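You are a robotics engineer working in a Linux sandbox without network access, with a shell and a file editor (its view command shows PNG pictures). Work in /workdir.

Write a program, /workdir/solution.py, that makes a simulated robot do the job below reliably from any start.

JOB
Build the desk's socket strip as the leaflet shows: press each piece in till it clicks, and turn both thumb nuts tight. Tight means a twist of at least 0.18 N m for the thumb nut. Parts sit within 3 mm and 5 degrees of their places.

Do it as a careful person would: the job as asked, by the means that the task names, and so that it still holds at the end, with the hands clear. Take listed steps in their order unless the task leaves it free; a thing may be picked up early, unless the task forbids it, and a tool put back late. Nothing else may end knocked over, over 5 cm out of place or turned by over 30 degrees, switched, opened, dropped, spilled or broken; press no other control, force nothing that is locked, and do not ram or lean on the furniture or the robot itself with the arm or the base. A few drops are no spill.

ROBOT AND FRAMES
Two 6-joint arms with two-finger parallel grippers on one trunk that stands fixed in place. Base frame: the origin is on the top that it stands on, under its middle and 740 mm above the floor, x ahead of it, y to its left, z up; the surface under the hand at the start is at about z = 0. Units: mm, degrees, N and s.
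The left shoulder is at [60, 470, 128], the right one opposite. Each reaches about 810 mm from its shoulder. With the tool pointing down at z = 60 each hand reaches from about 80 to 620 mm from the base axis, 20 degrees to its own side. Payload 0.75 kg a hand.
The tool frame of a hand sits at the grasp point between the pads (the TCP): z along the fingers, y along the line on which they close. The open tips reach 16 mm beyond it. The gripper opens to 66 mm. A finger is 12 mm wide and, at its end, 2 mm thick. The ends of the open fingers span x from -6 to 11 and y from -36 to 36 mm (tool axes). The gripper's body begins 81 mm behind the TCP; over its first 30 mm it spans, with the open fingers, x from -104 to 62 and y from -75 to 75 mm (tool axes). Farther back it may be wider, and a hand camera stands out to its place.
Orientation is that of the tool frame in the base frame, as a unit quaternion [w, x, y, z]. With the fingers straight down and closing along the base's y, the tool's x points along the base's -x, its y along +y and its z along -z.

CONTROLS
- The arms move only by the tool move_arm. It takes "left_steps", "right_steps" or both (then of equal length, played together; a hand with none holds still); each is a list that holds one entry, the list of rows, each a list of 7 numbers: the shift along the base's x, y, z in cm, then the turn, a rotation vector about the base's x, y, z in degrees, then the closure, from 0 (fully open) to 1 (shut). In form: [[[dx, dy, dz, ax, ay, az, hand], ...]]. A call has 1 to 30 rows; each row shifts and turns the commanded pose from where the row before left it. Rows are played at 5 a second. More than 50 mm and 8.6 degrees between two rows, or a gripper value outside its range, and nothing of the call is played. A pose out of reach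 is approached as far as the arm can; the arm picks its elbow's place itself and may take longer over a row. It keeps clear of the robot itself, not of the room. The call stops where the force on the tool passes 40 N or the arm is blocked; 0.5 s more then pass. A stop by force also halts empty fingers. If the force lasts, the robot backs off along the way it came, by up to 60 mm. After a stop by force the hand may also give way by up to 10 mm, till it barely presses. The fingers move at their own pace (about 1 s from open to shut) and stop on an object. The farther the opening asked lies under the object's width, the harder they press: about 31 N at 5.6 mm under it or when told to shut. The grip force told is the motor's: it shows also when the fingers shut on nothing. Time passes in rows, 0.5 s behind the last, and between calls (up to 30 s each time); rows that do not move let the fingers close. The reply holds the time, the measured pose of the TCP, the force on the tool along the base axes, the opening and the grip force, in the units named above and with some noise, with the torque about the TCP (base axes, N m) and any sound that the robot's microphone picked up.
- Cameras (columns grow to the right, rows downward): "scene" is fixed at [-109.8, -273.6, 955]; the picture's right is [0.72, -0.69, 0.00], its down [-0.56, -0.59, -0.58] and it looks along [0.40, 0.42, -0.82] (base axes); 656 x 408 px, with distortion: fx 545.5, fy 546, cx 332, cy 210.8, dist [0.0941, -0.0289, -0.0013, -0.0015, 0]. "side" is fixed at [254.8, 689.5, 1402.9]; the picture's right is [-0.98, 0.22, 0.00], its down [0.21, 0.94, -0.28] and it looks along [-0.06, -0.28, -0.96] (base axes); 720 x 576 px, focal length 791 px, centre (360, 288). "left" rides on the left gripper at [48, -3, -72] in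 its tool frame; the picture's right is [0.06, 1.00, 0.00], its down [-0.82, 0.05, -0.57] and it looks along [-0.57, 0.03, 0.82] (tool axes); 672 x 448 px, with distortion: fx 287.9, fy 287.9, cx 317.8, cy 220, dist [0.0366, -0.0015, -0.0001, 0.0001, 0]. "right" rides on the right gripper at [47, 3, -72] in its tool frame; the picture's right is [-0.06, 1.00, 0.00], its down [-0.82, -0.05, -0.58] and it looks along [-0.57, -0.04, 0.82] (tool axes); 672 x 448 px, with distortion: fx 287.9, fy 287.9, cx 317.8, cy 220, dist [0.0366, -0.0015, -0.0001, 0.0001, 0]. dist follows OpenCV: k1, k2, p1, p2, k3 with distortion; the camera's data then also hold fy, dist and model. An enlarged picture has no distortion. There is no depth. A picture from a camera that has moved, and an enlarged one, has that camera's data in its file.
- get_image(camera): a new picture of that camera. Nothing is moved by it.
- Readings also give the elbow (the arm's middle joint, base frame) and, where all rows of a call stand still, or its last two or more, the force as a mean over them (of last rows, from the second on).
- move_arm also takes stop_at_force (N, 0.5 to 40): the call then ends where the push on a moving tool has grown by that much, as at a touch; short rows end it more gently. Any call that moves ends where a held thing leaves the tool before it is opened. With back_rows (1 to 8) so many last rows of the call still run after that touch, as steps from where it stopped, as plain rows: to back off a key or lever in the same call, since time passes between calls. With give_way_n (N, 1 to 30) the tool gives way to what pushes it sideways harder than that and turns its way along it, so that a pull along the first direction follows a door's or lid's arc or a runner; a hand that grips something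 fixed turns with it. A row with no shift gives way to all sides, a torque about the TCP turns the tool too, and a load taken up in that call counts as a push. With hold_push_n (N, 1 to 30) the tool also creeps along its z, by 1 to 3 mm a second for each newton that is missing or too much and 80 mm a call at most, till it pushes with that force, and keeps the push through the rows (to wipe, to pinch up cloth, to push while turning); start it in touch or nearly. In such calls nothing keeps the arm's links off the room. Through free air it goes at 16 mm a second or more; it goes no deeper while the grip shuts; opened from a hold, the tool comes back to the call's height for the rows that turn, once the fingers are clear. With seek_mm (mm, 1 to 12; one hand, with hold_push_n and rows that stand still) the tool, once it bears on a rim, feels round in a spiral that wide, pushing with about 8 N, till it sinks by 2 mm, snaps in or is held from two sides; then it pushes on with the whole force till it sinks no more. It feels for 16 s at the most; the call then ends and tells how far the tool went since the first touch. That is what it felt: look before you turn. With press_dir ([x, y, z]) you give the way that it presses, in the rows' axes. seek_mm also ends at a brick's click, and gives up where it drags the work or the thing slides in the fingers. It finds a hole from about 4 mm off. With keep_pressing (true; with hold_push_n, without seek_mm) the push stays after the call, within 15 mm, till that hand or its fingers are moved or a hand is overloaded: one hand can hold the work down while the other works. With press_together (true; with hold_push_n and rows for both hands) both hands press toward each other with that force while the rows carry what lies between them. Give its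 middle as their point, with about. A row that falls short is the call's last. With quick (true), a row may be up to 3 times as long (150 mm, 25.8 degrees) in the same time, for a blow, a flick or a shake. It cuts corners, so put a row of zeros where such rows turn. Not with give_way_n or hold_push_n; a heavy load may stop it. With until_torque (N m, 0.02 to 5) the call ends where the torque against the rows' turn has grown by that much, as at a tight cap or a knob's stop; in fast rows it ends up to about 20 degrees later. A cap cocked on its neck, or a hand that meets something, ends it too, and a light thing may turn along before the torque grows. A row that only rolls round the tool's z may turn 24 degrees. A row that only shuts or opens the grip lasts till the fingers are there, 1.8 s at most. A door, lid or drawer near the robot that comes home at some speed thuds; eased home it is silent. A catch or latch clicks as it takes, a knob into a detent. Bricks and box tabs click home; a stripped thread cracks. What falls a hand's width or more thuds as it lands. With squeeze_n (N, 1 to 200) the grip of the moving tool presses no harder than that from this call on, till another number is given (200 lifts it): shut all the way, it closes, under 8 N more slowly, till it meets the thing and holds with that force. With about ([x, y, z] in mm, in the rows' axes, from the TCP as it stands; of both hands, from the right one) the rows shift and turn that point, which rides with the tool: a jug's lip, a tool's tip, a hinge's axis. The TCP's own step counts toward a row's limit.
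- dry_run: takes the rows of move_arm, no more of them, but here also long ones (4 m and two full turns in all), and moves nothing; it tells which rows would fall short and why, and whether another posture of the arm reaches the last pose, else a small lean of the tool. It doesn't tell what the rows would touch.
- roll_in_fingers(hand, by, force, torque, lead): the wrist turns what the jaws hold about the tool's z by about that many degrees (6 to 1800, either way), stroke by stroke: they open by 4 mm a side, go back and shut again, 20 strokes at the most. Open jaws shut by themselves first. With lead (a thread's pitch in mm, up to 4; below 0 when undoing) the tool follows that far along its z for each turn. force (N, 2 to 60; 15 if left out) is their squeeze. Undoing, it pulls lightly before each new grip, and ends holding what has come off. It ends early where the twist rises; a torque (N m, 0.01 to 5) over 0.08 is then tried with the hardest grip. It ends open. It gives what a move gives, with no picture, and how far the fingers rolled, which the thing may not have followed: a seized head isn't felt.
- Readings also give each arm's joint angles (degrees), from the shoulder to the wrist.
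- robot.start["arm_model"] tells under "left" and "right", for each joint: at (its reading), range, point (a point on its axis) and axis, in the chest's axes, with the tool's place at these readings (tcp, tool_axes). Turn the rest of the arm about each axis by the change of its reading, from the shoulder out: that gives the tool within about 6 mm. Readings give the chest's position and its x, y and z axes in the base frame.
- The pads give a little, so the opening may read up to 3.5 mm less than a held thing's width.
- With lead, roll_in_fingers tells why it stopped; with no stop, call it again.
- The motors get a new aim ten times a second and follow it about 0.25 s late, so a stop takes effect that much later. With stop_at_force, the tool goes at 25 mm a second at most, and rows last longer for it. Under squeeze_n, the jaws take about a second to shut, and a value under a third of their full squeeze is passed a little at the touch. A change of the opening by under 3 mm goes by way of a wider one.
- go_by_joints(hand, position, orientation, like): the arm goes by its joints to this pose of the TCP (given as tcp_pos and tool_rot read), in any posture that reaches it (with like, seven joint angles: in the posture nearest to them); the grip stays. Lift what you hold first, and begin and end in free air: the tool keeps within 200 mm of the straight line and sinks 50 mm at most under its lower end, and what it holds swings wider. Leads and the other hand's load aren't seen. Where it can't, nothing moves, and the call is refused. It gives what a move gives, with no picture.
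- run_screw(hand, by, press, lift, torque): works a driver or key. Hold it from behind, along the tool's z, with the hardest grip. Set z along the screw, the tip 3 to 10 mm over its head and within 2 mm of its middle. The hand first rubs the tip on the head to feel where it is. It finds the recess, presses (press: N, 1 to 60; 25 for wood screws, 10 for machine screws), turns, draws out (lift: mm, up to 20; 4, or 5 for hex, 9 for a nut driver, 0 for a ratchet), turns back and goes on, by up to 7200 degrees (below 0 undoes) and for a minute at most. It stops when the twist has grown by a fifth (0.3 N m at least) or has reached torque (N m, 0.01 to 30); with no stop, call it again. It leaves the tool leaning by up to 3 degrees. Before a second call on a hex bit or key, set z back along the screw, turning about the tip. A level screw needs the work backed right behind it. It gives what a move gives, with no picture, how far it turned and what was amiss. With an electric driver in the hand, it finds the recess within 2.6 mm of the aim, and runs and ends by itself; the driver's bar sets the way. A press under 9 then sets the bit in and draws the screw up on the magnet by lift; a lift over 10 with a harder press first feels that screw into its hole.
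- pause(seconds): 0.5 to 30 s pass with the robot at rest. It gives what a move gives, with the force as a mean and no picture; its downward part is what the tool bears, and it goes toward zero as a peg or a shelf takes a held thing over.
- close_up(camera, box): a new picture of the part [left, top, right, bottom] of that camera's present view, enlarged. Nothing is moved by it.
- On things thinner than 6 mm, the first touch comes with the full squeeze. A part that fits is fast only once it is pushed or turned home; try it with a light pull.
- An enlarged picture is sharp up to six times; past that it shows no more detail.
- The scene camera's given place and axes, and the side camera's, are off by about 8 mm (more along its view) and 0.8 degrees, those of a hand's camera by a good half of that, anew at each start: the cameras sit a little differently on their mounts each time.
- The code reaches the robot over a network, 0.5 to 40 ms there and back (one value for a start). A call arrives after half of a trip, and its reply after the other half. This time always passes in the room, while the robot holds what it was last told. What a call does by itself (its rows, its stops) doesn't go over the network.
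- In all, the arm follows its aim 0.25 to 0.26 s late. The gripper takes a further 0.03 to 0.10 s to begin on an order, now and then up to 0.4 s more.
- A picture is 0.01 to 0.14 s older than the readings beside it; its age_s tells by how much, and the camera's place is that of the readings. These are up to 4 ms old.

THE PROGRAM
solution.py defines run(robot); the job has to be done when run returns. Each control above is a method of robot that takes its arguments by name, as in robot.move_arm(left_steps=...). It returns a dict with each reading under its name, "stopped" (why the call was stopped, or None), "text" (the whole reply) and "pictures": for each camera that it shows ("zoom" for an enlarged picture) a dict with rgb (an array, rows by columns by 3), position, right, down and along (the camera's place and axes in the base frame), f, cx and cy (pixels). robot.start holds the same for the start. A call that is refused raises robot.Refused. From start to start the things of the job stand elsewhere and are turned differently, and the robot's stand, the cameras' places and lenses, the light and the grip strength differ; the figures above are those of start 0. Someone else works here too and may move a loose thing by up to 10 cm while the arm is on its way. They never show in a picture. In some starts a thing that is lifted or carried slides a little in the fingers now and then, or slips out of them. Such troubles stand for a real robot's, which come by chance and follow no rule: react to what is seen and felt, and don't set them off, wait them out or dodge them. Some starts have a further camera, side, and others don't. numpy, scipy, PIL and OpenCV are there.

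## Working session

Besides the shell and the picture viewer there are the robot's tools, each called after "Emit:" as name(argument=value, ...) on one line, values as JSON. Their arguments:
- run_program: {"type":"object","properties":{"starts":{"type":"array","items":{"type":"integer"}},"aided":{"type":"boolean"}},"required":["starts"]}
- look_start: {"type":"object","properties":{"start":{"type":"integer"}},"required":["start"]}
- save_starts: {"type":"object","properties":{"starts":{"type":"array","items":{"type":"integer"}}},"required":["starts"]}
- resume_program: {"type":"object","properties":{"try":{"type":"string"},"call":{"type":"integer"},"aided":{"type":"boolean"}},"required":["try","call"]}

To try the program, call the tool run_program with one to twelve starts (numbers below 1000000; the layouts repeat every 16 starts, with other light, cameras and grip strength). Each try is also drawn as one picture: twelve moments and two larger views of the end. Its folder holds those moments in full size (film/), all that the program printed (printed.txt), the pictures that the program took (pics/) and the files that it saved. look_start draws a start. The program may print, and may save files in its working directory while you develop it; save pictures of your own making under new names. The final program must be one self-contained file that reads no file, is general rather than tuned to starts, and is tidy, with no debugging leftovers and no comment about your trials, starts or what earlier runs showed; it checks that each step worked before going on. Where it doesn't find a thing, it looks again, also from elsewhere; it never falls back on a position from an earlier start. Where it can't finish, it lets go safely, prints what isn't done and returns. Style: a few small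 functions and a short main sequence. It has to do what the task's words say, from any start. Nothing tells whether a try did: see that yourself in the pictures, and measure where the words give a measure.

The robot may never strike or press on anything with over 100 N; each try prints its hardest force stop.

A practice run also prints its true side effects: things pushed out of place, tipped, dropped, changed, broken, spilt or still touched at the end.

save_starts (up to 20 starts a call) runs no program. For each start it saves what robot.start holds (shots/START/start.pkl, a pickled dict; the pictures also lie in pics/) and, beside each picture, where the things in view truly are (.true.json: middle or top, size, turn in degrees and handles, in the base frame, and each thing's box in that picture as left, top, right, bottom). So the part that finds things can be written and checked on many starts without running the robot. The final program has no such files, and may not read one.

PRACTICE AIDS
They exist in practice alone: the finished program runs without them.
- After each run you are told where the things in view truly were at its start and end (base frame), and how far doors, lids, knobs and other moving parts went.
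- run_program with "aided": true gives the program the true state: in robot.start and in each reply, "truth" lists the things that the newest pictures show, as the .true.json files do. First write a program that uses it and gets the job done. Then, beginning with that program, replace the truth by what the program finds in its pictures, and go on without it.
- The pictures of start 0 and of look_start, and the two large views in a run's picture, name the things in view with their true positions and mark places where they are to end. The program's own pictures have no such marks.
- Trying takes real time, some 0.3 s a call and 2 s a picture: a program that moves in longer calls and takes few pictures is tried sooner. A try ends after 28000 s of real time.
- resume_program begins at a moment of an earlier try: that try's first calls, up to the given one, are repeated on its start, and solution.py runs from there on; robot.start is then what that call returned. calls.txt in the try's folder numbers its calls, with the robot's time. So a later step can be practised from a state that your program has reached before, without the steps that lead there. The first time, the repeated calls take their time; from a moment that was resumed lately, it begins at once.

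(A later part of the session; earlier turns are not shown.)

```bash
cd /workdir && cat src/e_scene.py src/f_plan.py
```

```text
# ---------------------------------------------------------------- where everything is

FLAT = spread(10, 10, 0.2, 0.1, 0.1, 4)  # the doubt about a thing newly seen on the table
LOOSE = spread(6, 6, 8, 5, 5, 5)  # and about one that may lie askew
ASTRAY = spread(25, 25, 12, 8, 8, 8)  # and about one that has fallen
STIRRED = spread(4, 4, 0, 0, 0, 3)  # how far a thing may have gone since it was last seen
TABLE = np.stack(np.meshgrid(np.arange(0, 720, 3.0), np.arange(-360, 660, 3.0)), -1)


def convincing(fit, expected=True):
    """Whether a fit shows its thing. Where the thing is expected, shade and glare may spoil its colour."""
    if fit is None:
        return False
    colour = fit.shaded if expected else fit.colour
    together = fit.score + 0.4 * colour > 0.8 or expected and fit.merit > 1.2
    return together and fit.score > 0.45 and colour > (0.3 if expected and fit.score > 0.7 else 0.45)


@lru_cache(None)
def stencil(thing, angle):
    """Weights over the table's cells: for the thing's footprint, and against a band around it."""
    half = int(thing.shape.radius / 3) + 7
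    inside = np.zeros((2 * half + 1,) * 2, np.uint8)
    for corners in thing.shape.pieces:
        outline = apply(turn("z", angle) @ thing.rests[0], corners)[:, :2] / 3 + half
        cv2.fillConvexPoly(inside, cv2.convexHull(np.int32(outline.round())), 1)
    around = abs(cv2.distanceTransform(1 - inside, cv2.DIST_L2, 3) - 3.5) < 2
    return np.float32(inside / inside.sum() - 0.9 * around / around.sum())


def likely_places(view, thing):
    """Where the view has patches of the thing's colour and size: how good each is, its x and y, and its turn."""
    grid = level(TABLE.reshape(-1, 2), min(thing.lying(thing.rests[0])[2, 3] * 1.5, 20))
    pixels = view.project(grid).reshape(TABLE.shape)
    suits = likeness(view.read(pixels), thing.colour) * ((pixels > 0) & (pixels < view.size)).all(2)
    for shape, at in view.blockers:
        for corners in shape.pieces:
            outline = view.onto(apply(at, corners), grid[0, 2])
            cv2.fillConvexPoly(suits, cv2.convexHull(np.int32((outline - TABLE[0, 0]) / 3)), 0)
    angles = range(0, 180, 5 if thing.long else 180)
    responses = np.array([cv2.filter2D(suits, -1, stencil(thing, angle)) for angle in angles])
    steepness = unit(view.camera[:3, 3] - grid)[:, 2].reshape(suits.shape)
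    best = responses.max(0) * np.clip((steepness - 0.5) / 0.4, 0, 1)
    for _ in range(3):
        _, value, _, (column, row) = cv2.minMaxLoc(best)
        if value > 0.12:
            yield value, *TABLE[row, column], angles[responses[:, row, column].argmax()]
        cv2.circle(best, (column, row), min(int(thing.shape.radius / 3) + 2, 15), 0, -1)


class Scene:
    """The things and both arms' errors, kept together in one Kalman filter that the pictures feed."""

    def __init__(self, robot):
        self.arms = [Arm(robot, "left"), Arm(robot, "right")]
        self.active, self.surveys, self.oriented = None, 0, False
        self.trough, self.block = Thing("trough", trough_shape(), "slate"), Thing("block", block_shape(), "wood")
        self.parts = job_parts()
        self.things = [self.block, self.trough] + self.parts
        self.fixtures = [(robot_shape(), np.eye(4))]
        self.unknown = [(unknown_room(), np.eye(4))]
        self.slots = {arm: slice(18 * k, 18 * k + 18) for k, arm in enumerate(self.arms)}
        self.slots.update({thing: slice(36 + 6 * k, 42 + 6 * k) for k, thing in enumerate(self.things)})
        self.doubt = np.zeros((36 + 6 * len(self.things),) * 2)
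        for arm in self.arms:
            self.doubt[self.slots[arm], self.slots[arm]] = Arm.DOUBT

    def obstacles(self, *but):
        return self.fixtures + [(thing.shape, thing.pose) for thing in self.things
                                if thing.pose is not None and thing not in but]

    def spare_room(self, thing, points):
        return np.min([shape.distance(apply(inv(at), points)) for shape, at in self.obstacles(thing)], axis=0)

    def perch(self, thing, x, y):
        """About where the middle of a thing is that fell at this place."""
        column = np.array([x, y, 0]) + np.outer(range(0, 100, 4), UP)
        return column[(np.minimum(self.spare_room(thing, column), column[:, 2]) > min(thing.shape.radius / 2, 18)).argmax()]

    def put(self, thing, at, doubt=FLAT):
        """Starts anew with where a thing is."""
        slot = self.slots[thing]
        self.doubt[slot], self.doubt[:, slot] = 0, 0
        self.doubt[slot, slot], thing.pose, thing.missing = doubt, at, False

    def settle(self, part):
        """Makes a fitted part one with the trough."""
        self.trough.shape.add(part.shape, part.seat)
        part.seats[:] = [other for other in part.seats if norm((other - part.seat)[:2, 3]) > 5]
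        part.pose, part.missing, part.fitted = None, False, True

    def snap(self, arm, points=None):
        """A view from the arm's camera, enlarged on the given points."""
        arm.mounted = arm.mounted or arm.gap > 65 and arm.find_mount()
        view = View(*arm.photograph(None if points is None else apply(inv(arm.tool), points)))
        view.arm, view.joints, view.in_tool, view.gap = arm, arm.joints, view.camera, round(arm.gap) - 1
        if arm.table_tone is None:
            self.face(view, None)
            grid = level(TABLE[::5, ::5].reshape(-1, 2), 0)
            arm.table_tone = np.median(view.read(view.project(grid[view.sees(grid)]))[0], axis=0)
        view.tone -= arm.table_tone
        return view

    def face(self, view, thing):
        """Brings the view's camera up to date, and lists what may hide the thing from it."""
        arm = view.arm
        if arm.last_look is not view.joints:
            kept = np.ones(len(self.doubt))
            slack = np.arange(12, 18) + self.slots[arm].start
            kept[slack] = np.exp(-0.05 - norm(view.joints - arm.last_look) / 40)
            self.doubt *= np.outer(kept, kept)
            self.doubt[slack, slack] += (1 - kept[slack] ** 2) * np.diag(Arm.DOUBT)[12:]
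            arm.errors[12:] *= kept[slack]
            arm.last_look = view.joints
        view.tool = arm.tool_at(view.joints)
        view.camera = view.tool @ view.in_tool
        view.blockers = self.obstacles(thing) + [(fingers(view.gap), view.tool)]
        if arm.held not in (None, thing):
            view.blockers.append((arm.held.shape, view.tool @ inv(arm.grasp)))

    def relation(self, view, place, thing=None):
        """How the filter's numbers move a thing at this place, as the view's camera sees it."""
        carry = np.eye(6)
        carry[:3, 3:] = np.radians(np.cross(np.eye(3), place - view.tool[:3, 3])).T
        relation = np.zeros((6, len(self.doubt)))
        relation[:, self.slots[view.arm]] = -carry @ view.arm.effects(view.joints)
        if thing:
            relation[:, self.slots[thing]] = np.eye(6)
        return relation

    def learn(self, view, thing, fit):
        """Takes in a fit. One that disagrees with the filter means that the thing has moved."""
        slot, relation = self.slots[thing], self.relation(view, thing.pose[:3, 3], thing)
        seen = step_to(fit.pose, thing.pose)
        evidence = (fit.weight + inv(fit.doubt)) @ seen
        for moved in (0.003, 1):
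            self.doubt[slot, slot] += moved * STIRRED
            prior = relation @ self.doubt @ relation.T
            posterior = inv(fit.weight + inv(prior))
            if evidence @ (seen - posterior @ evidence) < 12:
                break
        gain = self.doubt @ relation.T @ inv(prior)
        change = gain @ posterior @ evidence
        self.doubt -= gain @ (prior - posterior) @ gain.T
        self.doubt = (self.doubt + self.doubt.T) / 2
        for each in self.arms:
            each.errors += change[self.slots[each]]
        for each in self.things:
            if each.pose is not None:
                each.pose = nudge(each.pose, change[self.slots[each]])

    def track(self, view, thing):
        """Looks for a thing where it was. Tells whether it is there, or None if the view cannot show it."""
        self.face(view, thing)
        points, _, share = edges_seen(view, thing.shape, thing.pose)
        if (len(points) < 25 if thing.long else share < 0.6) or view.pixel(apply(thing.pose, points)).mean() > 1.8:
            return None
        relation = self.relation(view, thing.pose[:3, 3], thing)
        doubt = relation @ self.doubt @ relation.T + STIRRED
        span = min(2 * doubt[5, 5] ** 0.5, 12) * (thing.turns <= 4 or 20 < tilt(thing.pose) < 160)
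        angles = np.linspace(-span, span, 2 * int(span * thing.shape.radius / 300) + 1 + 2 * (span > 0))
        guesses = np.array([nudge(thing.pose, [0, 0, 0, 0, 0, angle]) for angle in sorted(angles, key=abs)])
        fits = [locate(view, thing.shape, guesses @ each, doubt) for each in thing.lookalikes()]
        fit = max(filter(convincing, fits), key=lambda fit: (fit.merit + 0.4 * (fit is fits[0])) * fit.size, default=None)
        if not fit:
            thing.missing = thing.missing or bool(share > 0.8)
            return False
        if fit is not fits[0]:
            self.put(thing, fit.guess, LOOSE if thing.tumbled else FLAT)
        thing.missing = False
        thing.lights, thing.merit = thing.lights + [fit.light], thing.merit + fit.merit
        self.learn(view, thing, fit)
        return True

    def track_neighbours(self, view, thing):
        for other in self.things:
            if other is not thing and other.pose is not None and other.shape.distance(apply(inv(other.pose), thing.pose[:3, 3])) < 70:
                self.track(view, other)

    def fits_near(self, view, thing, x, y, angle):
        """Fits of the thing, lying on the table near this place."""
        self.face(view, thing)
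        relation = self.relation(view, np.array([x, y, 0]))
        doubt = relation @ self.doubt @ relation.T + spread(7, 7, 0.2, 0.1, 0.1, 5)
        for rest in thing.rests if thing.tumbled else thing.rests[:1]:
            angles = np.arange(0, 360 / (1 if 45 < tilt(rest) < 135 else thing.turns), 7.5)
            if thing.long:
                angles = angle + np.arange(-4, 5, 2)
            yield locate(view, thing.shape, shift(x, y) @ turn("z", angles) @ thing.lying(rest), doubt)

    def sightings(self, thing, views):
        """Fits of a thing all over the views: flat on the table, and if it fell, askew or on top of other things.

        Each comes with its view, and with the pose and the doubt to go on from.
        """
        places, tried = [], []
        for view in views:
            self.face(view, thing)
            places += [(value, view, place) for value, *place in likely_places(view, thing)]
        for _, view, place in sorted(places, key=lambda item: -item[0]):
            if len(tried) < 10 and sum(norm(np.subtract(place[:2], other)) < 30 for other in tried) < 2:
                tried.append(place[:2])
                yield from ((fit, view, fit.guess, FLAT) for fit in self.fits_near(view, thing, *place) if fit)
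        if thing.tumbled and thing.pose is not None:
            along = [] if thing.long else apply(self.trough.pose, between([-210, 0, 0], [210, 0, 0], 60))[:, :2]
            for x, y in sorted([thing.pose[:2, 3], *tried[:3], *along], key=lambda xy: norm(xy - thing.pose[:2, 3]))[:7]:
                spot = self.perch(thing, x, y)
                view = min(views, key=lambda view: norm(view.project(spot) - view.centre) + 200 * view.pixel(spot[None])[0])
                self.face(view, thing)
                fit = locate(view, thing.shape, pose(place=spot) @ thing.any_way(), ASTRAY, 8)
                if fit:
                    fit.merit -= 0.5
                    yield fit, view, fit.pose, LOOSE

    def confirm(self, thing, at, doubt, views):
        """Puts a thing at a pose. Gives how many more views show it there than not."""
        self.put(thing, at, doubt)
        thing.lights, thing.merit = [], 0
        votes = [self.track(view, thing) for view in views[:None if thing.long else 5]]
        thing.missing = False
        buried = min(self.spare_room(thing, thing.pose[None, :3, 3])[0], thing.pose[2, 3]) < -2
        return -1 if buried else votes.count(True) - votes.count(False)

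    def regain_trough(self, views):
        """Looks for the trough where it was, and failing that for one with about its heading nearby."""
        trough, last = self.trough, self.trough.pose
        if self.confirm(trough, last, FLAT, views) >= 0:
            return True
        for view in views:
            self.face(view, trough)
            fit = locate(view, trough.shape, last @ turn("z", np.arange(-30, 31, 2)), spread(50, 50, 0.2, 0.1, 0.1, 2))
            if convincing(fit) and self.confirm(trough, fit.pose, FLAT, views) > 1:
                return True
        trough.pose, trough.missing = last, True
        return False

    def find(self, thing, views):
        """Looks all over the views for a thing. It counts as found if most of those that show the place agree."""
        if thing is self.trough and self.oriented:
            return self.regain_trough(views)
        last, found = thing.pose, []
        for fit, *details in self.sightings(thing, views):
            ruled_out = sum(norm(fit.pose[:3, 3] - place) < 20 for place in thing.refuted) > 2
            if convincing(fit, expected=False) and fit.share > 0.65 and not ruled_out:
                found.append((fit, *details))
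                if min(fit.score, fit.colour) > 0.8 and fit.share > 0.9 and not thing.tumbled:
                    break
        for fit, view, at, doubt in sorted(found, key=lambda item: -item[0].merit)[:4]:
            views = sorted(views, key=lambda other: (other is not view, -edges_seen(other, thing.shape, at)[2]))
            if self.confirm(thing, at, doubt, views) > (-1 if min(fit.score, fit.colour) > 0.8 and doubt is FLAT else 0):
                return True
        thing.pose, thing.missing = last, True
        return False

    def study(self, thing, views):
        """Works out from close views how a thing lies that may have landed in any way. Tells whether they show it."""
        last, guesses, trials = thing.pose, [], []
        for view in views:
            flat = self.fits_near(view, thing, *last[:2, 3], heading(last))
            guesses += [(fit.merit + 1, fit.guess, FLAT) for fit in flat if fit]
            fit = locate(view, thing.shape, pose(place=last[:3, 3]) @ thing.any_way(), ASTRAY if thing.long else 2 * LOOSE, 8)
            guesses += [(fit.merit, fit.pose, LOOSE)] if fit else []
        for _, at, doubt in sorted(guesses, key=lambda guess: -guess[0])[:6]:
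            if self.confirm(thing, at, doubt, views) > 0:
                points = apply(thing.pose, np.r_[thing.shape.corners, thing.shape.edges[:, :3]])
                unsupported = abs(np.minimum(self.spare_room(thing, points), points[:, 2]).min())
                trials.append((thing.merit + 2 * (doubt is FLAT) - max(unsupported - 3, 0) / 2, thing.pose, doubt))
        thing.pose = last
        return bool(trials) and self.confirm(thing, *max(trials, key=lambda trial: trial[0])[1:], views) > 0


# ---------------------------------------------------------------- moving without touching anything

def room(scene, arm, tools, gap, ignoring=(), load=None):
    """For each tool pose, how far the hand, the forearm and the points `load` stay from everything else."""
    balls = hand_balls(round(gap))
    if load is not None:
        balls = np.r_[balls, level(load, 0)]
    frames = arm.chain(arm.solve(tools))
    elbow, wrist = frames[2][:, None, :3, 3], frames[4][:, None, :3, 3]
    forearm = wrist + np.linspace(0.2, 1, 7)[:, None] * (elbow - wrist)
    points = np.concatenate([apply(tools, balls[:, :3]), forearm], 1)
    radii = np.r_[balls[:, 3], [32] * 7] + np.zeros(points.shape[:2])
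    free = np.minimum(points[..., 2] - radii + 1, 40)
    for shape, at in scene.obstacles(*ignoring) + scene.unknown:
        corners = apply(at, shape.corners)
        reach = radii[..., None] + 40
        near = ((points > corners.min(0) - reach) & (points < corners.max(0) + reach)).all(2)
        if near.any():
            free[near] = np.minimum(free[near], shape.distance(apply(inv(at), points[near])) - radii[near])
    jutting = [0, 6, 10, 13, 14]
    own = norm(points[:, jutting, None] - forearm[:, None], axis=3) - radii[:, jutting, None] - 25
    return np.minimum(free.min(1), own.min((1, 2)))


def load_points(part, grasp):
    """Points on a held part's edges, in the tool frame."""
    return apply(inv(grasp), np.r_[part.shape.corners, part.shape.edges[::4, :3]])


def raised(arm, tool, height, pull):
    """The posture with the tool lifted to a height, and drawn toward the shoulder as far as that needs."""
    inward = unit((arm.shoulder - tool[:3, 3]) * [1, 1, 0])
    for extra in range(0, 200, 20):
        joints = arm.joints_for(pose(place=inward * (pull + extra) + UP * max(height - tool[2, 3], 0)) @ tool)
        if joints[2] > 12:
            break
    return np.clip(joints, arm.LIMITS[0] - 4, arm.LIMITS[1] + 4)


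def sweep_through(arm, stops):
    """Postures, one a row, that ease from each stop to the next."""
    path = []
    for start, end in zip(stops, stops[1:]):
        step = step_to(arm.chain(end)[5], arm.chain(start)[5])
        count = 1.4 * max(norm(step[:3]) / 38, norm(step[3:]) / 7.5, abs(end - start).max() / 9)
        if count > 0.05:
            shares = (1 - np.cos(np.linspace(0, np.pi, int(count) + 3)[1:])) / 2
            path += list(start + shares[:, None] * (end - start))
    return np.array(path or stops[-1:])


def travel(scene, arm, goal):
    """Takes the tool to a pose in free air, on the lowest way that keeps clear of everything."""
    load = load_points(arm.held, arm.grasp) if arm.held else None
    start, end, best = arm.tool, arm.joints_for(goal), (-np.inf, None)
    for height, pull in [(0, 0)] + [(height, pull) for pull in (0, 80) for height in (90, 120, 160, 220, 300)]:
        stops = [arm.joints, raised(arm, start, height, pull), raised(arm, goal, height, pull), end]
        path = sweep_through(arm, stops if height else stops[::3])
        checked = np.linspace(np.r_[[arm.joints], path[:-1]], path, 2, endpoint=False, axis=1).reshape(-1, 6)
        tools = np.array([arm.tool_at(joints) for joints in [*checked, end]])
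        free = room(scene, arm, tools, max(arm.gap, 66 * (1 - arm.closure)), [arm.held], load)
        need = [free[k] + 0.15 * norm(tools[:, :3, 3] - tools[k, :3, 3], axis=1) - 2 for k in (0, -1)]
        spare = (free - np.minimum(np.minimum(*need), 18)).min()
        best = max(best, (spare, path), key=lambda option: option[0])
        if spare >= 0:
            break
    if best[0] < -8:
        raise Trouble(f"there is no clear way for the {arm.side} hand")
    arm.follow(best[1])


def park(scene, arm):
    """Takes the arm out of the way, over to its own side."""
    goal = pose(place=arm.shoulder + [250, 0, 130]) @ turn("y", 180)
    if norm(goal[:3, 3] - arm.tool[:3, 3]) > 40:
        travel(scene, arm, goal)


def take_turn(scene, arm):
    scene.active = arm
    for other in scene.arms:
        if other is not arm:
            park(scene, other)


def view_from(scene, arm, target, eyes, wide=None, points=None):
    """A picture of the target from the first of these places that the camera can get to, or None.

    Its long side is laid along `wide` where possible, and it is enlarged on `points`, if these are given.
    """
    ray = pose(place=arm.lens.camera[:3, 3]) @ turn("y", -18)
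    for eye in eyes:
        x, y, z = unit(np.subtract(target, eye))
        aimed = pose(place=eye) @ turn("z", np.degrees(np.arctan2(y, x))) @ turn("y", np.degrees(np.arccos(z)))
        tools = aimed @ turn("z", np.arange(0, 360, 15)) @ inv(ray)
        cost = arm.ease(tools) + abs(arm.solve(tools) - arm.joints).max(1) / 40
        cost += 0 if wide is None else 12 * (1 - (tools[:, :3, 1] @ wide) ** 2)
        cost[room(scene, arm, tools, 66) < 20] = np.inf
        if np.isfinite(cost.min()):
            take_turn(scene, arm)
            if not arm.held and room(scene, arm, arm.tool[None], 66) > 3:
                arm.grip(66, wait=False)
            travel(scene, arm, tools[cost.argmin()])
            return scene.snap(arm, points)
    return None
```

```bash
cd /workdir && cat src/g_look.py src/h_grasp.py
```

```text
# ---------------------------------------------------------------- looking for things

def overview(scene):
    """Pictures of the whole table from both hands, each time from somewhat other places."""
    views, aside = [], (0, 50, -50)[scene.surveys % 3]
    scene.surveys += 1
    for arm, lanes in zip(scene.arms[::-1], ((-110,), (130, 420))):
        spots = [(x, y + aside, (0, 1, 0)) for y in lanes for x in (310, 130, 520)[::1 if y < 300 else -1]]
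        for x, y, wide in spots + [(300, lanes[0] + 115, (1, 0, 0))]:
            over = np.clip(x + aside, 190, 400), y if wide[1] else arm.shoulder[1] / 2
            eyes = [(over[0] + dx, over[1] + dy, z) for z in (420, 380, 340) for dx in (0, 40, -40) for dy in (0, 60, -60)]
            views.append(view_from(scene, arm, (x, y, 0), eyes, wide))
    return [view for view in views if view]


def leaflet_offset(scene, views):
    """How far left of the block the middle of the big leaflet is. Its paper is bluer than the table."""
    offsets, paper, seen = np.arange(-200, 750, 3), 0, 0
    slope = scene.block.pose[:3, 3] + [(161 + 0.65 * z, y, z) for y in offsets for z in range(26, 98, 12)]
    for view in views:
        scene.face(view, None)
        shown = view.sees(slope).reshape(len(offsets), -1)
        paper += (shown * np.clip(-view.read(view.project(slope))[0, :, 2], 0, 0.07).reshape(shown.shape)).sum(1)
        seen += shown.sum(1)
    return offsets[np.convolve(paper / np.maximum(seen, 1), np.repeat([-1, 1, -1], [10, 141, 10]), "same").argmax()]


def take_stock(scene, views):
    """Finds what is missing, the long and the brightly coloured things first."""
    order = "block trough frame red green blue yellow switch grey socket black white nut orange".split()
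    for thing in sorted(scene.things, key=lambda thing: [word in thing.name for word in order].index(True)):
        if thing.missing and scene.find(thing, views) and thing is scene.block and scene.unknown:
            scene.fixtures.append((furniture_shape(leaflet_offset(scene, views)), pose(place=thing.pose[:3, 3])))
            scene.unknown = []
    for dark, pale in (scene.parts[1:3], scene.parts[:-3:-1]):  # these pairs differ mainly in how light they are
        if not any(part.missing or part.pose is None for part in (dark, pale)) and np.median(dark.lights) > np.median(pale.lights):
            for part, at, lights in ((dark, pale.pose, pale.lights), (pale, dark.pose, dark.lights)):
                scene.put(part, at)
                part.lights = lights


def nearest_first(scene, place):
    return sorted(scene.arms, key=lambda arm: norm(arm.shoulder - place) - 150 * (arm is scene.active))


def look_around(scene, thing, closely=False):
    """Views from three sides of where a thing was last. Close ones are enlarged on it, unless it is long."""
    place, views, wide, points, height = thing.pose[:3, 3], [], None, None, 255
    if thing.long:
        wide, height = thing.pose[:3, 0], 275
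    elif closely:
        points, height = place + np.r_[level(rect(90, 90), -45), level(rect(90, 90), 45)], 150
    for bearing in np.array([0, 120, 240]) + 50 * (scene.surveys + len(thing.refuted) + closely * thing.long):
        eyes = [place + apply(turn("z", bearing + off), [out, 0, up])[0]
                for out, up in ((130, height), (60, height + 20), (60, height + 70)) for off in (0, 40, -40)]
        tries = (view_from(scene, arm, place, eyes, wide, points) for arm in nearest_first(scene, place))
        views.append(next(filter(None, tries), None))
    return [view for view in views if view]


def search(scene, thing):
    """Looks for a thing: around where it was last, and failing that all over the table. If it fell, looks closer."""
    last = thing.pose
    views = [] if last is None else look_around(scene, thing)
    for view in views:
        scene.track_neighbours(view, thing)
    if not (views and scene.find(thing, views)):
        take_stock(scene, overview(scene))
    if thing.missing:
        thing.tumbled, thing.refuted = thing in scene.parts, []
        raise Trouble(f"the {thing.name} was not found")
    if thing.tumbled and not scene.study(thing, look_around(scene, thing, closely=True)):
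        thing.refute()
        thing.pose = last
    if thing.long and last is not None and thing.pose[:3, 2] @ (last[:3, 2] + UP / 2) < 0:
        thing.pose = thing.pose @ turn("x", 180)  # from afar, the two sides of the face frame look alike


def find_yellow_end(scene):
    """Turns the trough's frame so that its x points away from the yellow mark."""
    trough, mark = scene.trough, np.array([[x, -29.3, z] for x in range(-178, -154, 4) for z in (-2, 1, 4)])
    for away, height in ((110, 190), (150, 150), (80, 230)):
        ways = [np.eye(4), turn("z", 180)]
        for way in sorted(ways, key=lambda way: apply(trough.pose @ way, mark)[0, 0]):
            target = apply(trough.pose @ way, mark.mean(0))[0]
            eyes = apply(trough.pose @ way, [(x, -29 - away, height) for x in (-140, -100, -180, -40)])
            views = (view_from(scene, arm, target, eyes) for arm in nearest_first(scene, target))
            view = next(filter(None, views), None)
            if view and scene.track(view, trough):
                scene.face(view, trough)
                points = apply(trough.pose @ way, mark)
                if (likeness(view.read(view.project(points))[0], "yellow") * view.sees(points)).mean() > 0.35:
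                    trough.pose, scene.oriented = trough.pose @ way, True
                    return
    raise Trouble("the trough's yellow mark was not seen")


# ---------------------------------------------------------------- choosing grasps

RELAY = 14  # the cost of putting a part down and gripping it anew


def lifted(tools, height=45):
    """Tool poses drawn upward, or backward as far as one finger lies under the other."""
    across = tools[..., :3, 1]
    return pose(place=height * unit(UP - across * across[..., 2:] - tools[..., :3, 2] * abs(across[..., 2:]))) @ tools


def reach_cost(arm, tools):
    cost = np.full(tools.shape[:-2], np.inf)
    near = (tilt(tools) > 110 - 16 * abs(tools[..., 2, 1])) & (norm(tools[..., :3, 3] - arm.shoulder, axis=-1) < 820)
    cost[near] = arm.ease(tools[near]) + arm.ease(lifted(tools[near])) / 3
    return cost


def grip_cost(scene, arm, part, tools, gaps):
    """How awkward and how cramped it is to be at a part with these tool poses and openings."""
    cost, gaps = reach_cost(arm, tools), np.minimum(gaps, 66) + np.zeros(tools.shape[:-2])
    for gap in np.unique(gaps[np.isfinite(cost)]):
        chosen = np.isfinite(cost) & (gaps == gap)
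        free = room(scene, arm, tools[chosen], gap, [part])
        cost[chosen] += np.select([free > 0.5, free > -2], [6 * np.exp(-abs(free) / 3), 35], np.inf)
    return cost


def blindness(arm, part, grasps):
    """The cost of grasps from which the camera sees a tall part end on, or its seat edge on."""
    slant = np.degrees(np.arccos(-grasps[:, 2, :3] @ unit(PAD - arm.lens.camera[:3, 3])))
    return (part.shape.radius / 13) ** 2 * np.exp(-(slant / 15) ** 2) + 8 * (slant > 82)


def seat_options(scene, arm, part, grasps, widths, slack=0):
    """For each grasp, the cost of its best free seat, and that seat in the trough's frame.

    With `slack`, the tool may lean by so many more degrees, and stop so many mm short of home.
    """
    seats = np.concatenate([seat @ part.twins for seat in part.seats])
    tools = (shift(z=slack) @ scene.trough.pose @ seats)[:, None] @ grasps
    upright = 180 - tilt(grasps) <= part.lean + 4 + slack
    cost = np.full(tools.shape[:2], np.inf)
    cost[:, upright] = grip_cost(scene, arm, part, tools[:, upright], widths[upright] + 6)
    cost += ((180 - tilt(tools)) / 35) ** 2 + blindness(arm, part, grasps) * part.clicks
    return cost.min(0), seats[cost.argmin(0)]


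def leaning(tools):
    """A quick guess at the cost of holding the tool like this close to the table."""
    able = tilt(tools) > np.where(tools[..., 2, 3] > 70, 94, 118)
    return np.where(able, ((180 - tilt(tools)) / 20) ** 2 + 30 * abs(tools[..., 2, 1]), np.inf)


def relay_guess(part, onward):
    """For each grasp, about what it costs to put the part down and go on from there."""
    tools = np.array([part.lying(rest) for rest in part.rests])[:, None, None] @ part.releases[:, :, None] @ part.grasps
    return RELAY + (leaning(tools).min(1) + onward.min(1, keepdims=True)).min(0)


def stopovers(scene, part):
    """For each way that a part can lie, free places to put it down and what it would cost to go on from them."""
    grid = level(np.mgrid[120:480:30, -190:570:30].reshape(2, -1).T + [0, scene.block.pose[1, 3]], 8)
    free, spots = scene.spare_room(part, grid), []
    for index in np.argsort(-free):
        if not spots or free[index] > min(part.shape.radius, 40) + 12 and norm(grid[index] - spots, axis=1).min() > 55:
            spots.append(grid[index])
    poses = np.array([[shift(x, y) @ turn("z", angle) @ part.lying(rest) for x, y, _ in spots for angle in range(0, 360, 30)]
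                      for rest in part.rests])
    onward = (200 if part.long else 100) + norm(poses[..., :3, 3] - scene.trough.pose[:3, 3], axis=2) / 20
    seating = [seat_options(scene, arm, part, part.grasps, part.widths)[0] for arm in scene.arms]
    for lying, costs in zip(poses, onward):
        for arm, seat_cost in zip(scene.arms, seating):
            cost = np.minimum(seat_cost, relay_guess(part, onward) + 5) + 3 * part.ranks
            for index in np.argsort(cost + leaning(lying[0] @ part.grasps))[:32]:
                tools = lying @ part.grasps[index]
                better = reach_cost(arm, tools) + cost[index] < costs - 1
                taken = grip_cost(scene, arm, part, tools[better], part.widths[index] + 14) + cost[index]
                costs[better] = np.minimum(costs[better], taken)
    spine = between([-STUD, 0, 0], [STUD, 0, 0], 20) if part.long else np.zeros((1, 3))
    free = scene.spare_room(part, apply(poses[0], spine).reshape(-1, 3)).reshape(-1, len(spine)).min(1)
    cramped = 12 * np.exp((30 - free) / 25) + 200 * (free < 40) * part.long
    return poses, onward + cramped + 4 * (abs(poses - poses[0])[..., 2, 2] > 0.5)


def stopover_option(scene, arm, part, grasp, width, poses, onward):
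    """The cost of the best stopover for a grasp, and the part's pose there."""
    poses, rests = poses[:, None] @ part.releases[:, :, None], np.arange(len(poses))
    poses = poses[rests, leaning(poses[:, :, 0] @ grasp).argmin(1)]
    best = rests[:, None], np.argsort(reach_cost(arm, poses @ grasp) + onward)[:, :16]
    cost = grip_cost(scene, arm, part, poses[best] @ grasp, width + 14) + onward[best] + RELAY
    return cost.min(), poses[best].reshape(-1, 4, 4)[cost.argmin()]


def choose_grasp(scene, part):
    """The arm, and the number of its grasp, that bring the part to its seat with the least trouble."""
    taking = np.max([[grip_cost(scene, arm, part, part.pose @ part.grasps, part.widths + opening) + 3 * part.ranks
                      + 2 * (arm is not scene.active) for arm in scene.arms] for opening in (14, 2)], axis=0)
    totals = taking.copy()
    for arm, total, able in zip(scene.arms, totals, np.isfinite(taking)):
        total[able] += seat_options(scene, arm, part, part.grasps[able], part.widths[able])[0]
    if totals.min() > RELAY + 14:
        poses, onward = stopovers(scene, part)
        for arm, total, cost, hope in zip(scene.arms, totals, taking, taking + relay_guess(part, onward)):
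            for index in np.argsort(hope)[:min(np.isfinite(hope).sum(), 24)]:
                relay = stopover_option(scene, arm, part, part.grasps[index], part.widths[index], poses, onward)[0]
                total[index] = min(total[index], cost[index] + relay)
    if np.isinf(totals.min()):
        part.refute(tumbled=True)
        raise Trouble(f"neither hand can get at the {part.name}")
    side, index = np.unravel_index(totals.argmin(), totals.shape)
    return scene.arms[side], index
```

```bash
cd /workdir && cat src/i_work.py
```

```text
# ---------------------------------------------------------------- handling the parts

def sight(scene, view, thing, in_view=True):
    """Brings up to date where a thing is. It has to be at its place, and as a rule in the view."""
    seen = scene.track(view, thing)
    if not seen and (in_view or seen is not None):
        thing.refute(tumbled=bool(thing.refuted) and thing in scene.parts)
        raise Trouble(f"the {thing.name} is not where it was")


def rise(arm, height=45):
    if not arm.held and abs(arm.tool[2, 1]) > 0.3 and arm.tool[2, 3] < 100:
        arm.glide(lifted(arm.tool, 30), pace=4)
    goal = shift(z=height) @ arm.tool
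    for _ in range(3):
        if arm.tool[2, 3] < min(goal[2, 3] - height / 3, 130):
            arm.glide(goal)


def fetch(scene, part):
    """Picks a part up, unless a close look at it calls for a new plan."""
    part.tries += 1
    if part.tries % 5 == 0:
        return part.refute(tumbled=True)
    arm, index = choose_grasp(scene, part)
    grasp, width = part.grasps[index], part.widths[index]
    part.ranks += part.tries * (norm((part.grasps - grasp)[:, :3, :3], axis=(1, 2)) < 0.6)  # so a next try goes another way
    take_turn(scene, arm)
    arm.grip(width + 14, wait=False)
    travel(scene, arm, lifted(part.pose @ grasp))
    for heights in ((25, 6), (3, 0)):
        planned, outline = part.pose, part.shape.corners + 30 * unit(part.shape.corners)
        view = scene.snap(arm, None if heights[1] else apply(planned, outline))
        sight(scene, view, part)
        if heights[1]:
            scene.track_neighbours(view, part)
        miss = step_to(part.pose, planned)
        if norm(miss[:3]) > 8 or norm(miss[3:]) > 16 or room(scene, arm, part.pose[None] @ grasp, arm.gap, [part]) < -3:
            return None if heights[1] else rise(arm)
        if heights[1]:
            arm.glide(*[lifted(part.pose @ grasp, height) for height in heights])
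    if arm.inch(part.pose @ grasp, 1) > 7:
        raise Trouble(f"the fingers did not get down around the {part.name}")
    arm.grip(0)
    if abs(arm.gap + 1.5 - width) > 4:
        raise Trouble(f"the fingers did not close on the {part.name}")
    arm.held, arm.grasp, arm.width, arm.pickup, arm.misses = part, grasp, width, arm.tool, 0
    part.pose, part.tries, part.refuted = None, 0, []
    rise(arm)


def check_hold(scene, arm):
    """Measures how the part sits in the fingers, where it may have slid or swung. Gives the view that was used."""
    part, view, fits = arm.held, scene.snap(arm), []
    scene.face(view, part)
    axes = np.kron(np.eye(2), view.tool[:3, :3])
    for slide, tries, angles in ((3, 3, (-6, 0, 6)), (8, 6, range(-16, 17, 2) if part.long else range(-48, 49, 6))):
        if not any(fit.score > 0.8 for fit in fits):
            slid = view.tool @ pose(place=PAD) @ turn("y", sorted(angles, key=abs)) @ pose(place=-PAD) @ inv(arm.grasp)
            doubt = axes @ spread(slide / (1 + part.long), 0.6, slide, 1, 3, 1) @ axes.T
            fit = locate(view, part.shape, slid, doubt, tries)
            fits += [fit] * bool(convincing(fit) or fit and fit.score > 0.68)
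    if not fits or arm.empty:
        arm.misses += 1
        raise Trouble(f"the {part.name} does not sit in the fingers as it should")
    slipped = fits[-1].score > fits[0].score + 0.15 and fits[-1].merit > fits[0].merit + 1.3
    arm.grasp = inv(fits[-1 if slipped else 0].pose) @ view.tool
    if part.long and abs(arm.grasp[2, 2]) > 0.7:
        check_far_hole(scene, arm)
    return view


def check_far_hole(scene, arm):
    """Measures by its far hole how the face frame sits lengthwise in the fingers. A countersink shows its back."""
    seen_side = turn("x", 180 * (arm.grasp[2, 2] > 0))
    hole = arm.tool @ inv(arm.grasp) @ seen_side @ shift(-STUD * np.sign(arm.grasp[0, 0]), 0, 8.2)
    view, axes = scene.snap(arm, apply(hole, level(rect(60, 40), 0))), np.kron(np.eye(2), hole[:3, :3])
    scene.face(view, arm.held)
    fits = [locate(view, hole_shape(size), [hole], axes @ spread(6, 2, 0.1, 0.1, 0.1, 0.1) @ axes.T) for size in (7.8, 10.8)]
    fit = max(filter(None, fits), key=lambda fit: fit.score, default=None)
    if fit and fit.score > 0.7 and fit.share > 0.9:
        face_down = fit is fits[1] and arm.held.tumbled
        arm.grasp = turn("x", 180 * face_down) @ shift((inv(fit.pose) @ hole)[0, 3]) @ seen_side @ arm.grasp


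def let_go(scene, arm, opening):
    part = arm.held
    scene.put(part, arm.tool @ inv(arm.grasp), spread(2, 2, 2, 2, 2, 2))
    arm.held = None
    arm.grip(arm.width + opening)
    rise(arm)


def set_down(scene, arm, at):
    """Puts the held part on the table. The face frame is stood on edge by lowering it on the opening fingers."""
    part, hanging = arm.held, arm.held.long and 80 < tilt(at) < 110
    travel(scene, arm, shift(z=25) @ at @ arm.grasp)
    check_hold(scene, arm)
    arm.glide(shift(z=0 if hanging else 4) @ at @ arm.grasp, pace=6)
    if not hanging:
        arm.press(2)
    let_go(scene, arm, 60 if hanging else 14)
    scene.put(part, at, spread(2, 2, 0.2, 0.1, 0.1, 2))
    part.tumbled = part.tumbled or abs(at[2, 2] - part.rests[0][2, 2]) > 0.5
    part.missing = part.long and 20 < tilt(at) < 160


def put_back(scene, arm):
    """Lowers the held part to where it was taken from, however it sits in the fingers."""
    part = arm.held
    travel(scene, arm, shift(z=45) @ arm.pickup)
    arm.glide(shift(z=18) @ arm.pickup)
    arm.press(2)
    let_go(scene, arm, 14)
    part.missing = part.tumbled = True


def deliver(scene, arm):
    """Takes the held part to its seat, or to a stopover if the grasp does not suit the seat."""
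    part = arm.held
    take_turn(scene, arm)
    if arm.misses < 3:
        check_hold(scene, arm)
        (cost,), (seat,) = seat_options(scene, arm, part, arm.grasp[None], np.array([arm.width]), slack=3)
        if cost > RELAY + 8:
            other_cost, at = stopover_option(scene, arm, part, arm.grasp, arm.width, *stopovers(scene, part))
            if other_cost < cost:
                return set_down(scene, arm, at)
        if np.isfinite(cost):
            return install(scene, arm, seat)
    put_back(scene, arm)


# ---------------------------------------------------------------- fitting the parts

NUT_GRASP = shift(z=13) @ turn("x", 180)  # once the nut is down, the fingertips just clear the face frame


def line_up(scene, arm, seat):
    """Brings the held part to just above the mouth of its seat."""
    part, trough = arm.held, scene.trough
    travel(scene, arm, trough.pose @ shift(z=part.entry + 24) @ seat @ arm.grasp)
    for height, move in ((12, arm.glide), (5, arm.inch), (2, arm.inch)):
        sight(scene, check_hold(scene, arm), trough, in_view=height < 12)
        if 180 - tilt(seat @ arm.grasp) > part.lean + 8:
            raise Trouble(f"the {part.name} has slid in the fingers")
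        move(trough.pose @ shift(z=part.entry + height) @ seat @ arm.grasp)


def press_in(scene, arm, seat):
    """Presses the held part into its seat and checks that it has gone in."""
    part, trough, clicks = arm.held, scene.trough, arm.clicks

    def inside():
        at = inv(trough.pose @ seat) @ arm.tool @ inv(arm.grasp)
        highest = at[2, 3] + abs(at[2, 0]) * STUD * part.long
        return norm(at[:2, 3]) < 7 and highest < part.entry * (0.5 if part.clicks else 0.75)

    arm.inch(trough.pose @ shift(z=part.entry - 5) @ seat @ arm.grasp, 1.5)
    arm.press(5)
    if part.long:
        check_hold(scene, arm)
    if part.clicks or not inside():
        arm.press(15 if part.clicks else 8, seek_mm=3 + arm.misses)
    if arm.clicks <= clicks:
        scene.track(check_hold(scene, arm), trough)
        if not inside():
            arm.misses += 1
            if part.long:  # lifted askew, it would jam on a stud
                arm.glide(trough.pose @ shift(z=part.entry + 5) @ seat @ arm.grasp, pace=4)
            raise Trouble(f"the {part.name} did not go in")


def install(scene, arm, seat):
    part = arm.held
    line_up(scene, arm, seat)
    press_in(scene, arm, seat)
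    part.seat, part.turned = seat, 0
    let_go(scene, arm, 8)
    if part.name == "thumb nut" and height_in_seat(scene, part) > part.entry:
        part.seat = None
        raise Trouble("the thumb nut is not on its stud")


def hover_over(scene, part, grasps, gap):
    """Takes the better placed hand to above the best of these poses in the trough's frame, and gives both."""
    tools = shift(z=4) @ scene.trough.pose @ grasps
    costs = np.array([grip_cost(scene, arm, part, tools, gap) + 2 * (arm is not scene.active) for arm in scene.arms])
    if np.isinf(costs.min()):
        raise Trouble(f"neither hand can get onto the {part.name}")
    side, index = np.unravel_index(costs.argmin(), costs.shape)
    arm = scene.arms[side]
    take_turn(scene, arm)
    arm.grip(gap, wait=False)
    travel(scene, arm, shift(z=22) @ tools[index])
    return arm, grasps[index]


def come_down(scene, arm, grasp):
    """Lowers the hand to a pose in the trough's frame."""
    arm.glide(shift(z=5) @ scene.trough.pose @ grasp, pace=5)
    arm.inch(scene.trough.pose @ grasp, 1)


def push_home(scene, part, force):
    """Pushes on the top of a part in its seat with the fingertips."""
    top = part.seat @ shift(z=part.shape.pieces[0][:, 2].max() + 3)
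    grasps = np.concatenate([top @ part.twins @ turn("y", 180 + lean) @ shift(-PAD[0], 0, -16) for lean in (0, -15, 15)])
    arm, grasp = hover_over(scene, part, grasps, part.span)
    raised_by = 0 if part.fitted else np.clip(step_to(part.pose, scene.trough.pose @ part.seat)[2], 0, part.entry)
    sight(scene, scene.snap(arm), scene.trough)
    come_down(scene, arm, shift(z=raised_by) @ grasp)
    arm.press(8)
    if clicks_owing(scene) > 0:
        arm.press(force)
    rise(arm)


def clicks_owing(scene):
    return sum(part.clicks and part.seat is not None for part in scene.parts) - sum(arm.clicks for arm in scene.arms)


def latch(scene, part):
    """While a click is owing, pushes on the part, and once that is down on the others, which may have sprung out."""
    seated = sorted((each for each in scene.parts if each.clicks and each.seat is not None),
                    key=lambda each: norm(each.seat[:3, 3] - part.seat[:3, 3]))
    for each, force in [(part, 24)] + [(each, 30) for each in seated]:
        if clicks_owing(scene) > 0 and (each is part or height_in_seat(scene, part) < 2.5):
            attempt(scene, push_home, each, force)
    return clicks_owing(scene) <= 0


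def grip_nut(scene, arm, nut):
    """Takes a new grip on a nut with the wrist wound back. Gives how far the nut stands up, as seen and as reckoned."""
    arm.roll(-162 - arm.joints[5], 22)
    arm.roll(12, 6)
    heights = [height_in_seat(scene, nut), max(7 - nut.turned / 360, 0)]
    height, angle = max(np.mean(heights, where=np.isfinite(heights)), 0), heading(inv(scene.trough.pose) @ arm.tool)
    come_down(scene, arm, pose(place=nut.seat[:3, 3] + height * UP) @ turn("z", angle) @ NUT_GRASP)
    arm.grip(0)
    if abs(arm.gap + 1.5 - nut.widths[0]) > 2.5:
        if np.isinf(heights[0]) and (arm.gap < 15 or not nut.turned):
            nut.seat = None
        raise Trouble("the fingers did not close on the thumb nut")
    return height


def stroke(scene, arm, nut):
    """Turns a nut on by one sweep of the wrist, slowly once it resists. Gives the twist that it bore when down.

    A nut that resists while it still stands high has caught askew, and is turned back.
    """
    height, twists = grip_nut(scene, arm, nut), [0]
    if not arm.roll(265, 12, until_torque=0.2) and arm.twist < 0.16:
        nut.turned += 265
    elif height > 3:
        arm.roll(-166 - arm.joints[5], 8)
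    else:
        while len(twists) < 17 and twists[-1] < TWIST:
            arm.roll(2.5, 3)
            twists.append(arm.twist)
    arm.grip(40)
    rise(arm, 27)
    return max(twists)


def tighten(scene, nut):
    """Runs a nut down its stud till it bears the full twist, or nearly that if the fingers keep slipping."""
    arm, _ = hover_over(scene, nut, nut.seat @ nut.twins @ NUT_GRASP, 40)
    if not any(stroke(scene, arm, nut) >= TWIST * (1 if count < 11 else 0.8) for count in range(15)):
        raise Trouble("the thumb nut is not tight yet")
    rise(arm)


def height_in_seat(scene, part):
    """Measures in a picture how far a part stands up from its seat; infinite if it is not there."""
    view = scene.snap(scene.active)
    sight(scene, view, scene.trough)
    scene.face(view, part)
    guesses = [scene.trough.pose @ shift(z=height) @ part.seat for height in range(0, part.entry, 4)]
    fit = locate(view, part.shape, guesses, spread(0.5, 0.5, 3, 1, 1, 1))
    if not convincing(fit):
        part.missing = part.tumbled = True
        return np.inf
    scene.put(part, fit.pose, spread(2, 2, 2, 2, 2, 2))
    return step_to(fit.pose, guesses[0])[2]


def fasten(scene, part):
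    """Makes a part fast that stands in its seat."""
    fast = part.clicks and latch(scene, part)
    if part.name == "thumb nut":
        tighten(scene, part)
        fast = True
    if height_in_seat(scene, part) > 2.5 and not fast:
        part.seat = None
        raise Trouble(f"the {part.name} is not down in its seat")
    scene.settle(part)
    scene.active.clicks += clicks_owing(scene)


# ---------------------------------------------------------------- the job

def recover(scene, arm):
    """After trouble: notes a lost part, lets go of anything gripped by mistake and lifts the hand."""
    arm.send([np.zeros(6)] * 2)
    if arm.held and arm.empty:
        part, arm.held = arm.held, None
        at = arm.tool @ inv(arm.grasp)
        scene.put(part, pose(at[:3, :3], scene.perch(part, *at[:2, 3])))
        part.missing = part.tumbled = True
    if not arm.held and arm.closure == 1:
        arm.grip(arm.gap + 10)
    rise(arm)


def next_step(scene, part):
    holders = [arm for arm in scene.arms if arm.held]
    if scene.unknown or scene.trough.missing:
        search(scene, scene.block if scene.unknown else scene.trough)
    elif not scene.oriented:
        find_yellow_end(scene)
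    elif holders:
        deliver(scene, holders[0])
    elif part.seat is not None:
        fasten(scene, part)
    elif part.missing:
        search(scene, part)
    else:
        fetch(scene, part)


def attempt(scene, action, *arguments):
    """Does an action, and gets the hand clear if it goes wrong. Tells whether it went well."""
    try:
        action(scene, *arguments)
        return True
    except (Trouble, ValueError, scene.arms[0].robot.Refused) as trouble:
        print(f"Trouble: {trouble}.")
        if action is not recover and scene.active:
            attempt(scene, recover, scene.active)
        return False


def fit_part(scene, part):
    patience = 60
    while patience > 0 and not part.fitted:
        patience -= 1 if attempt(scene, next_step, part) else 3
    return part.fitted


def run(robot):
    scene = Scene(robot)
    finished = all(fit_part(scene, part) for part in scene.parts)
    for arm in scene.arms:
        if arm.held:
            attempt(scene, put_back, arm)
        attempt(scene, park, arm)
    left = ", ".join(part.name for part in scene.parts if not part.fitted)
    print("The socket strip is built." if finished else f"Not fitted: {left}.")
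```

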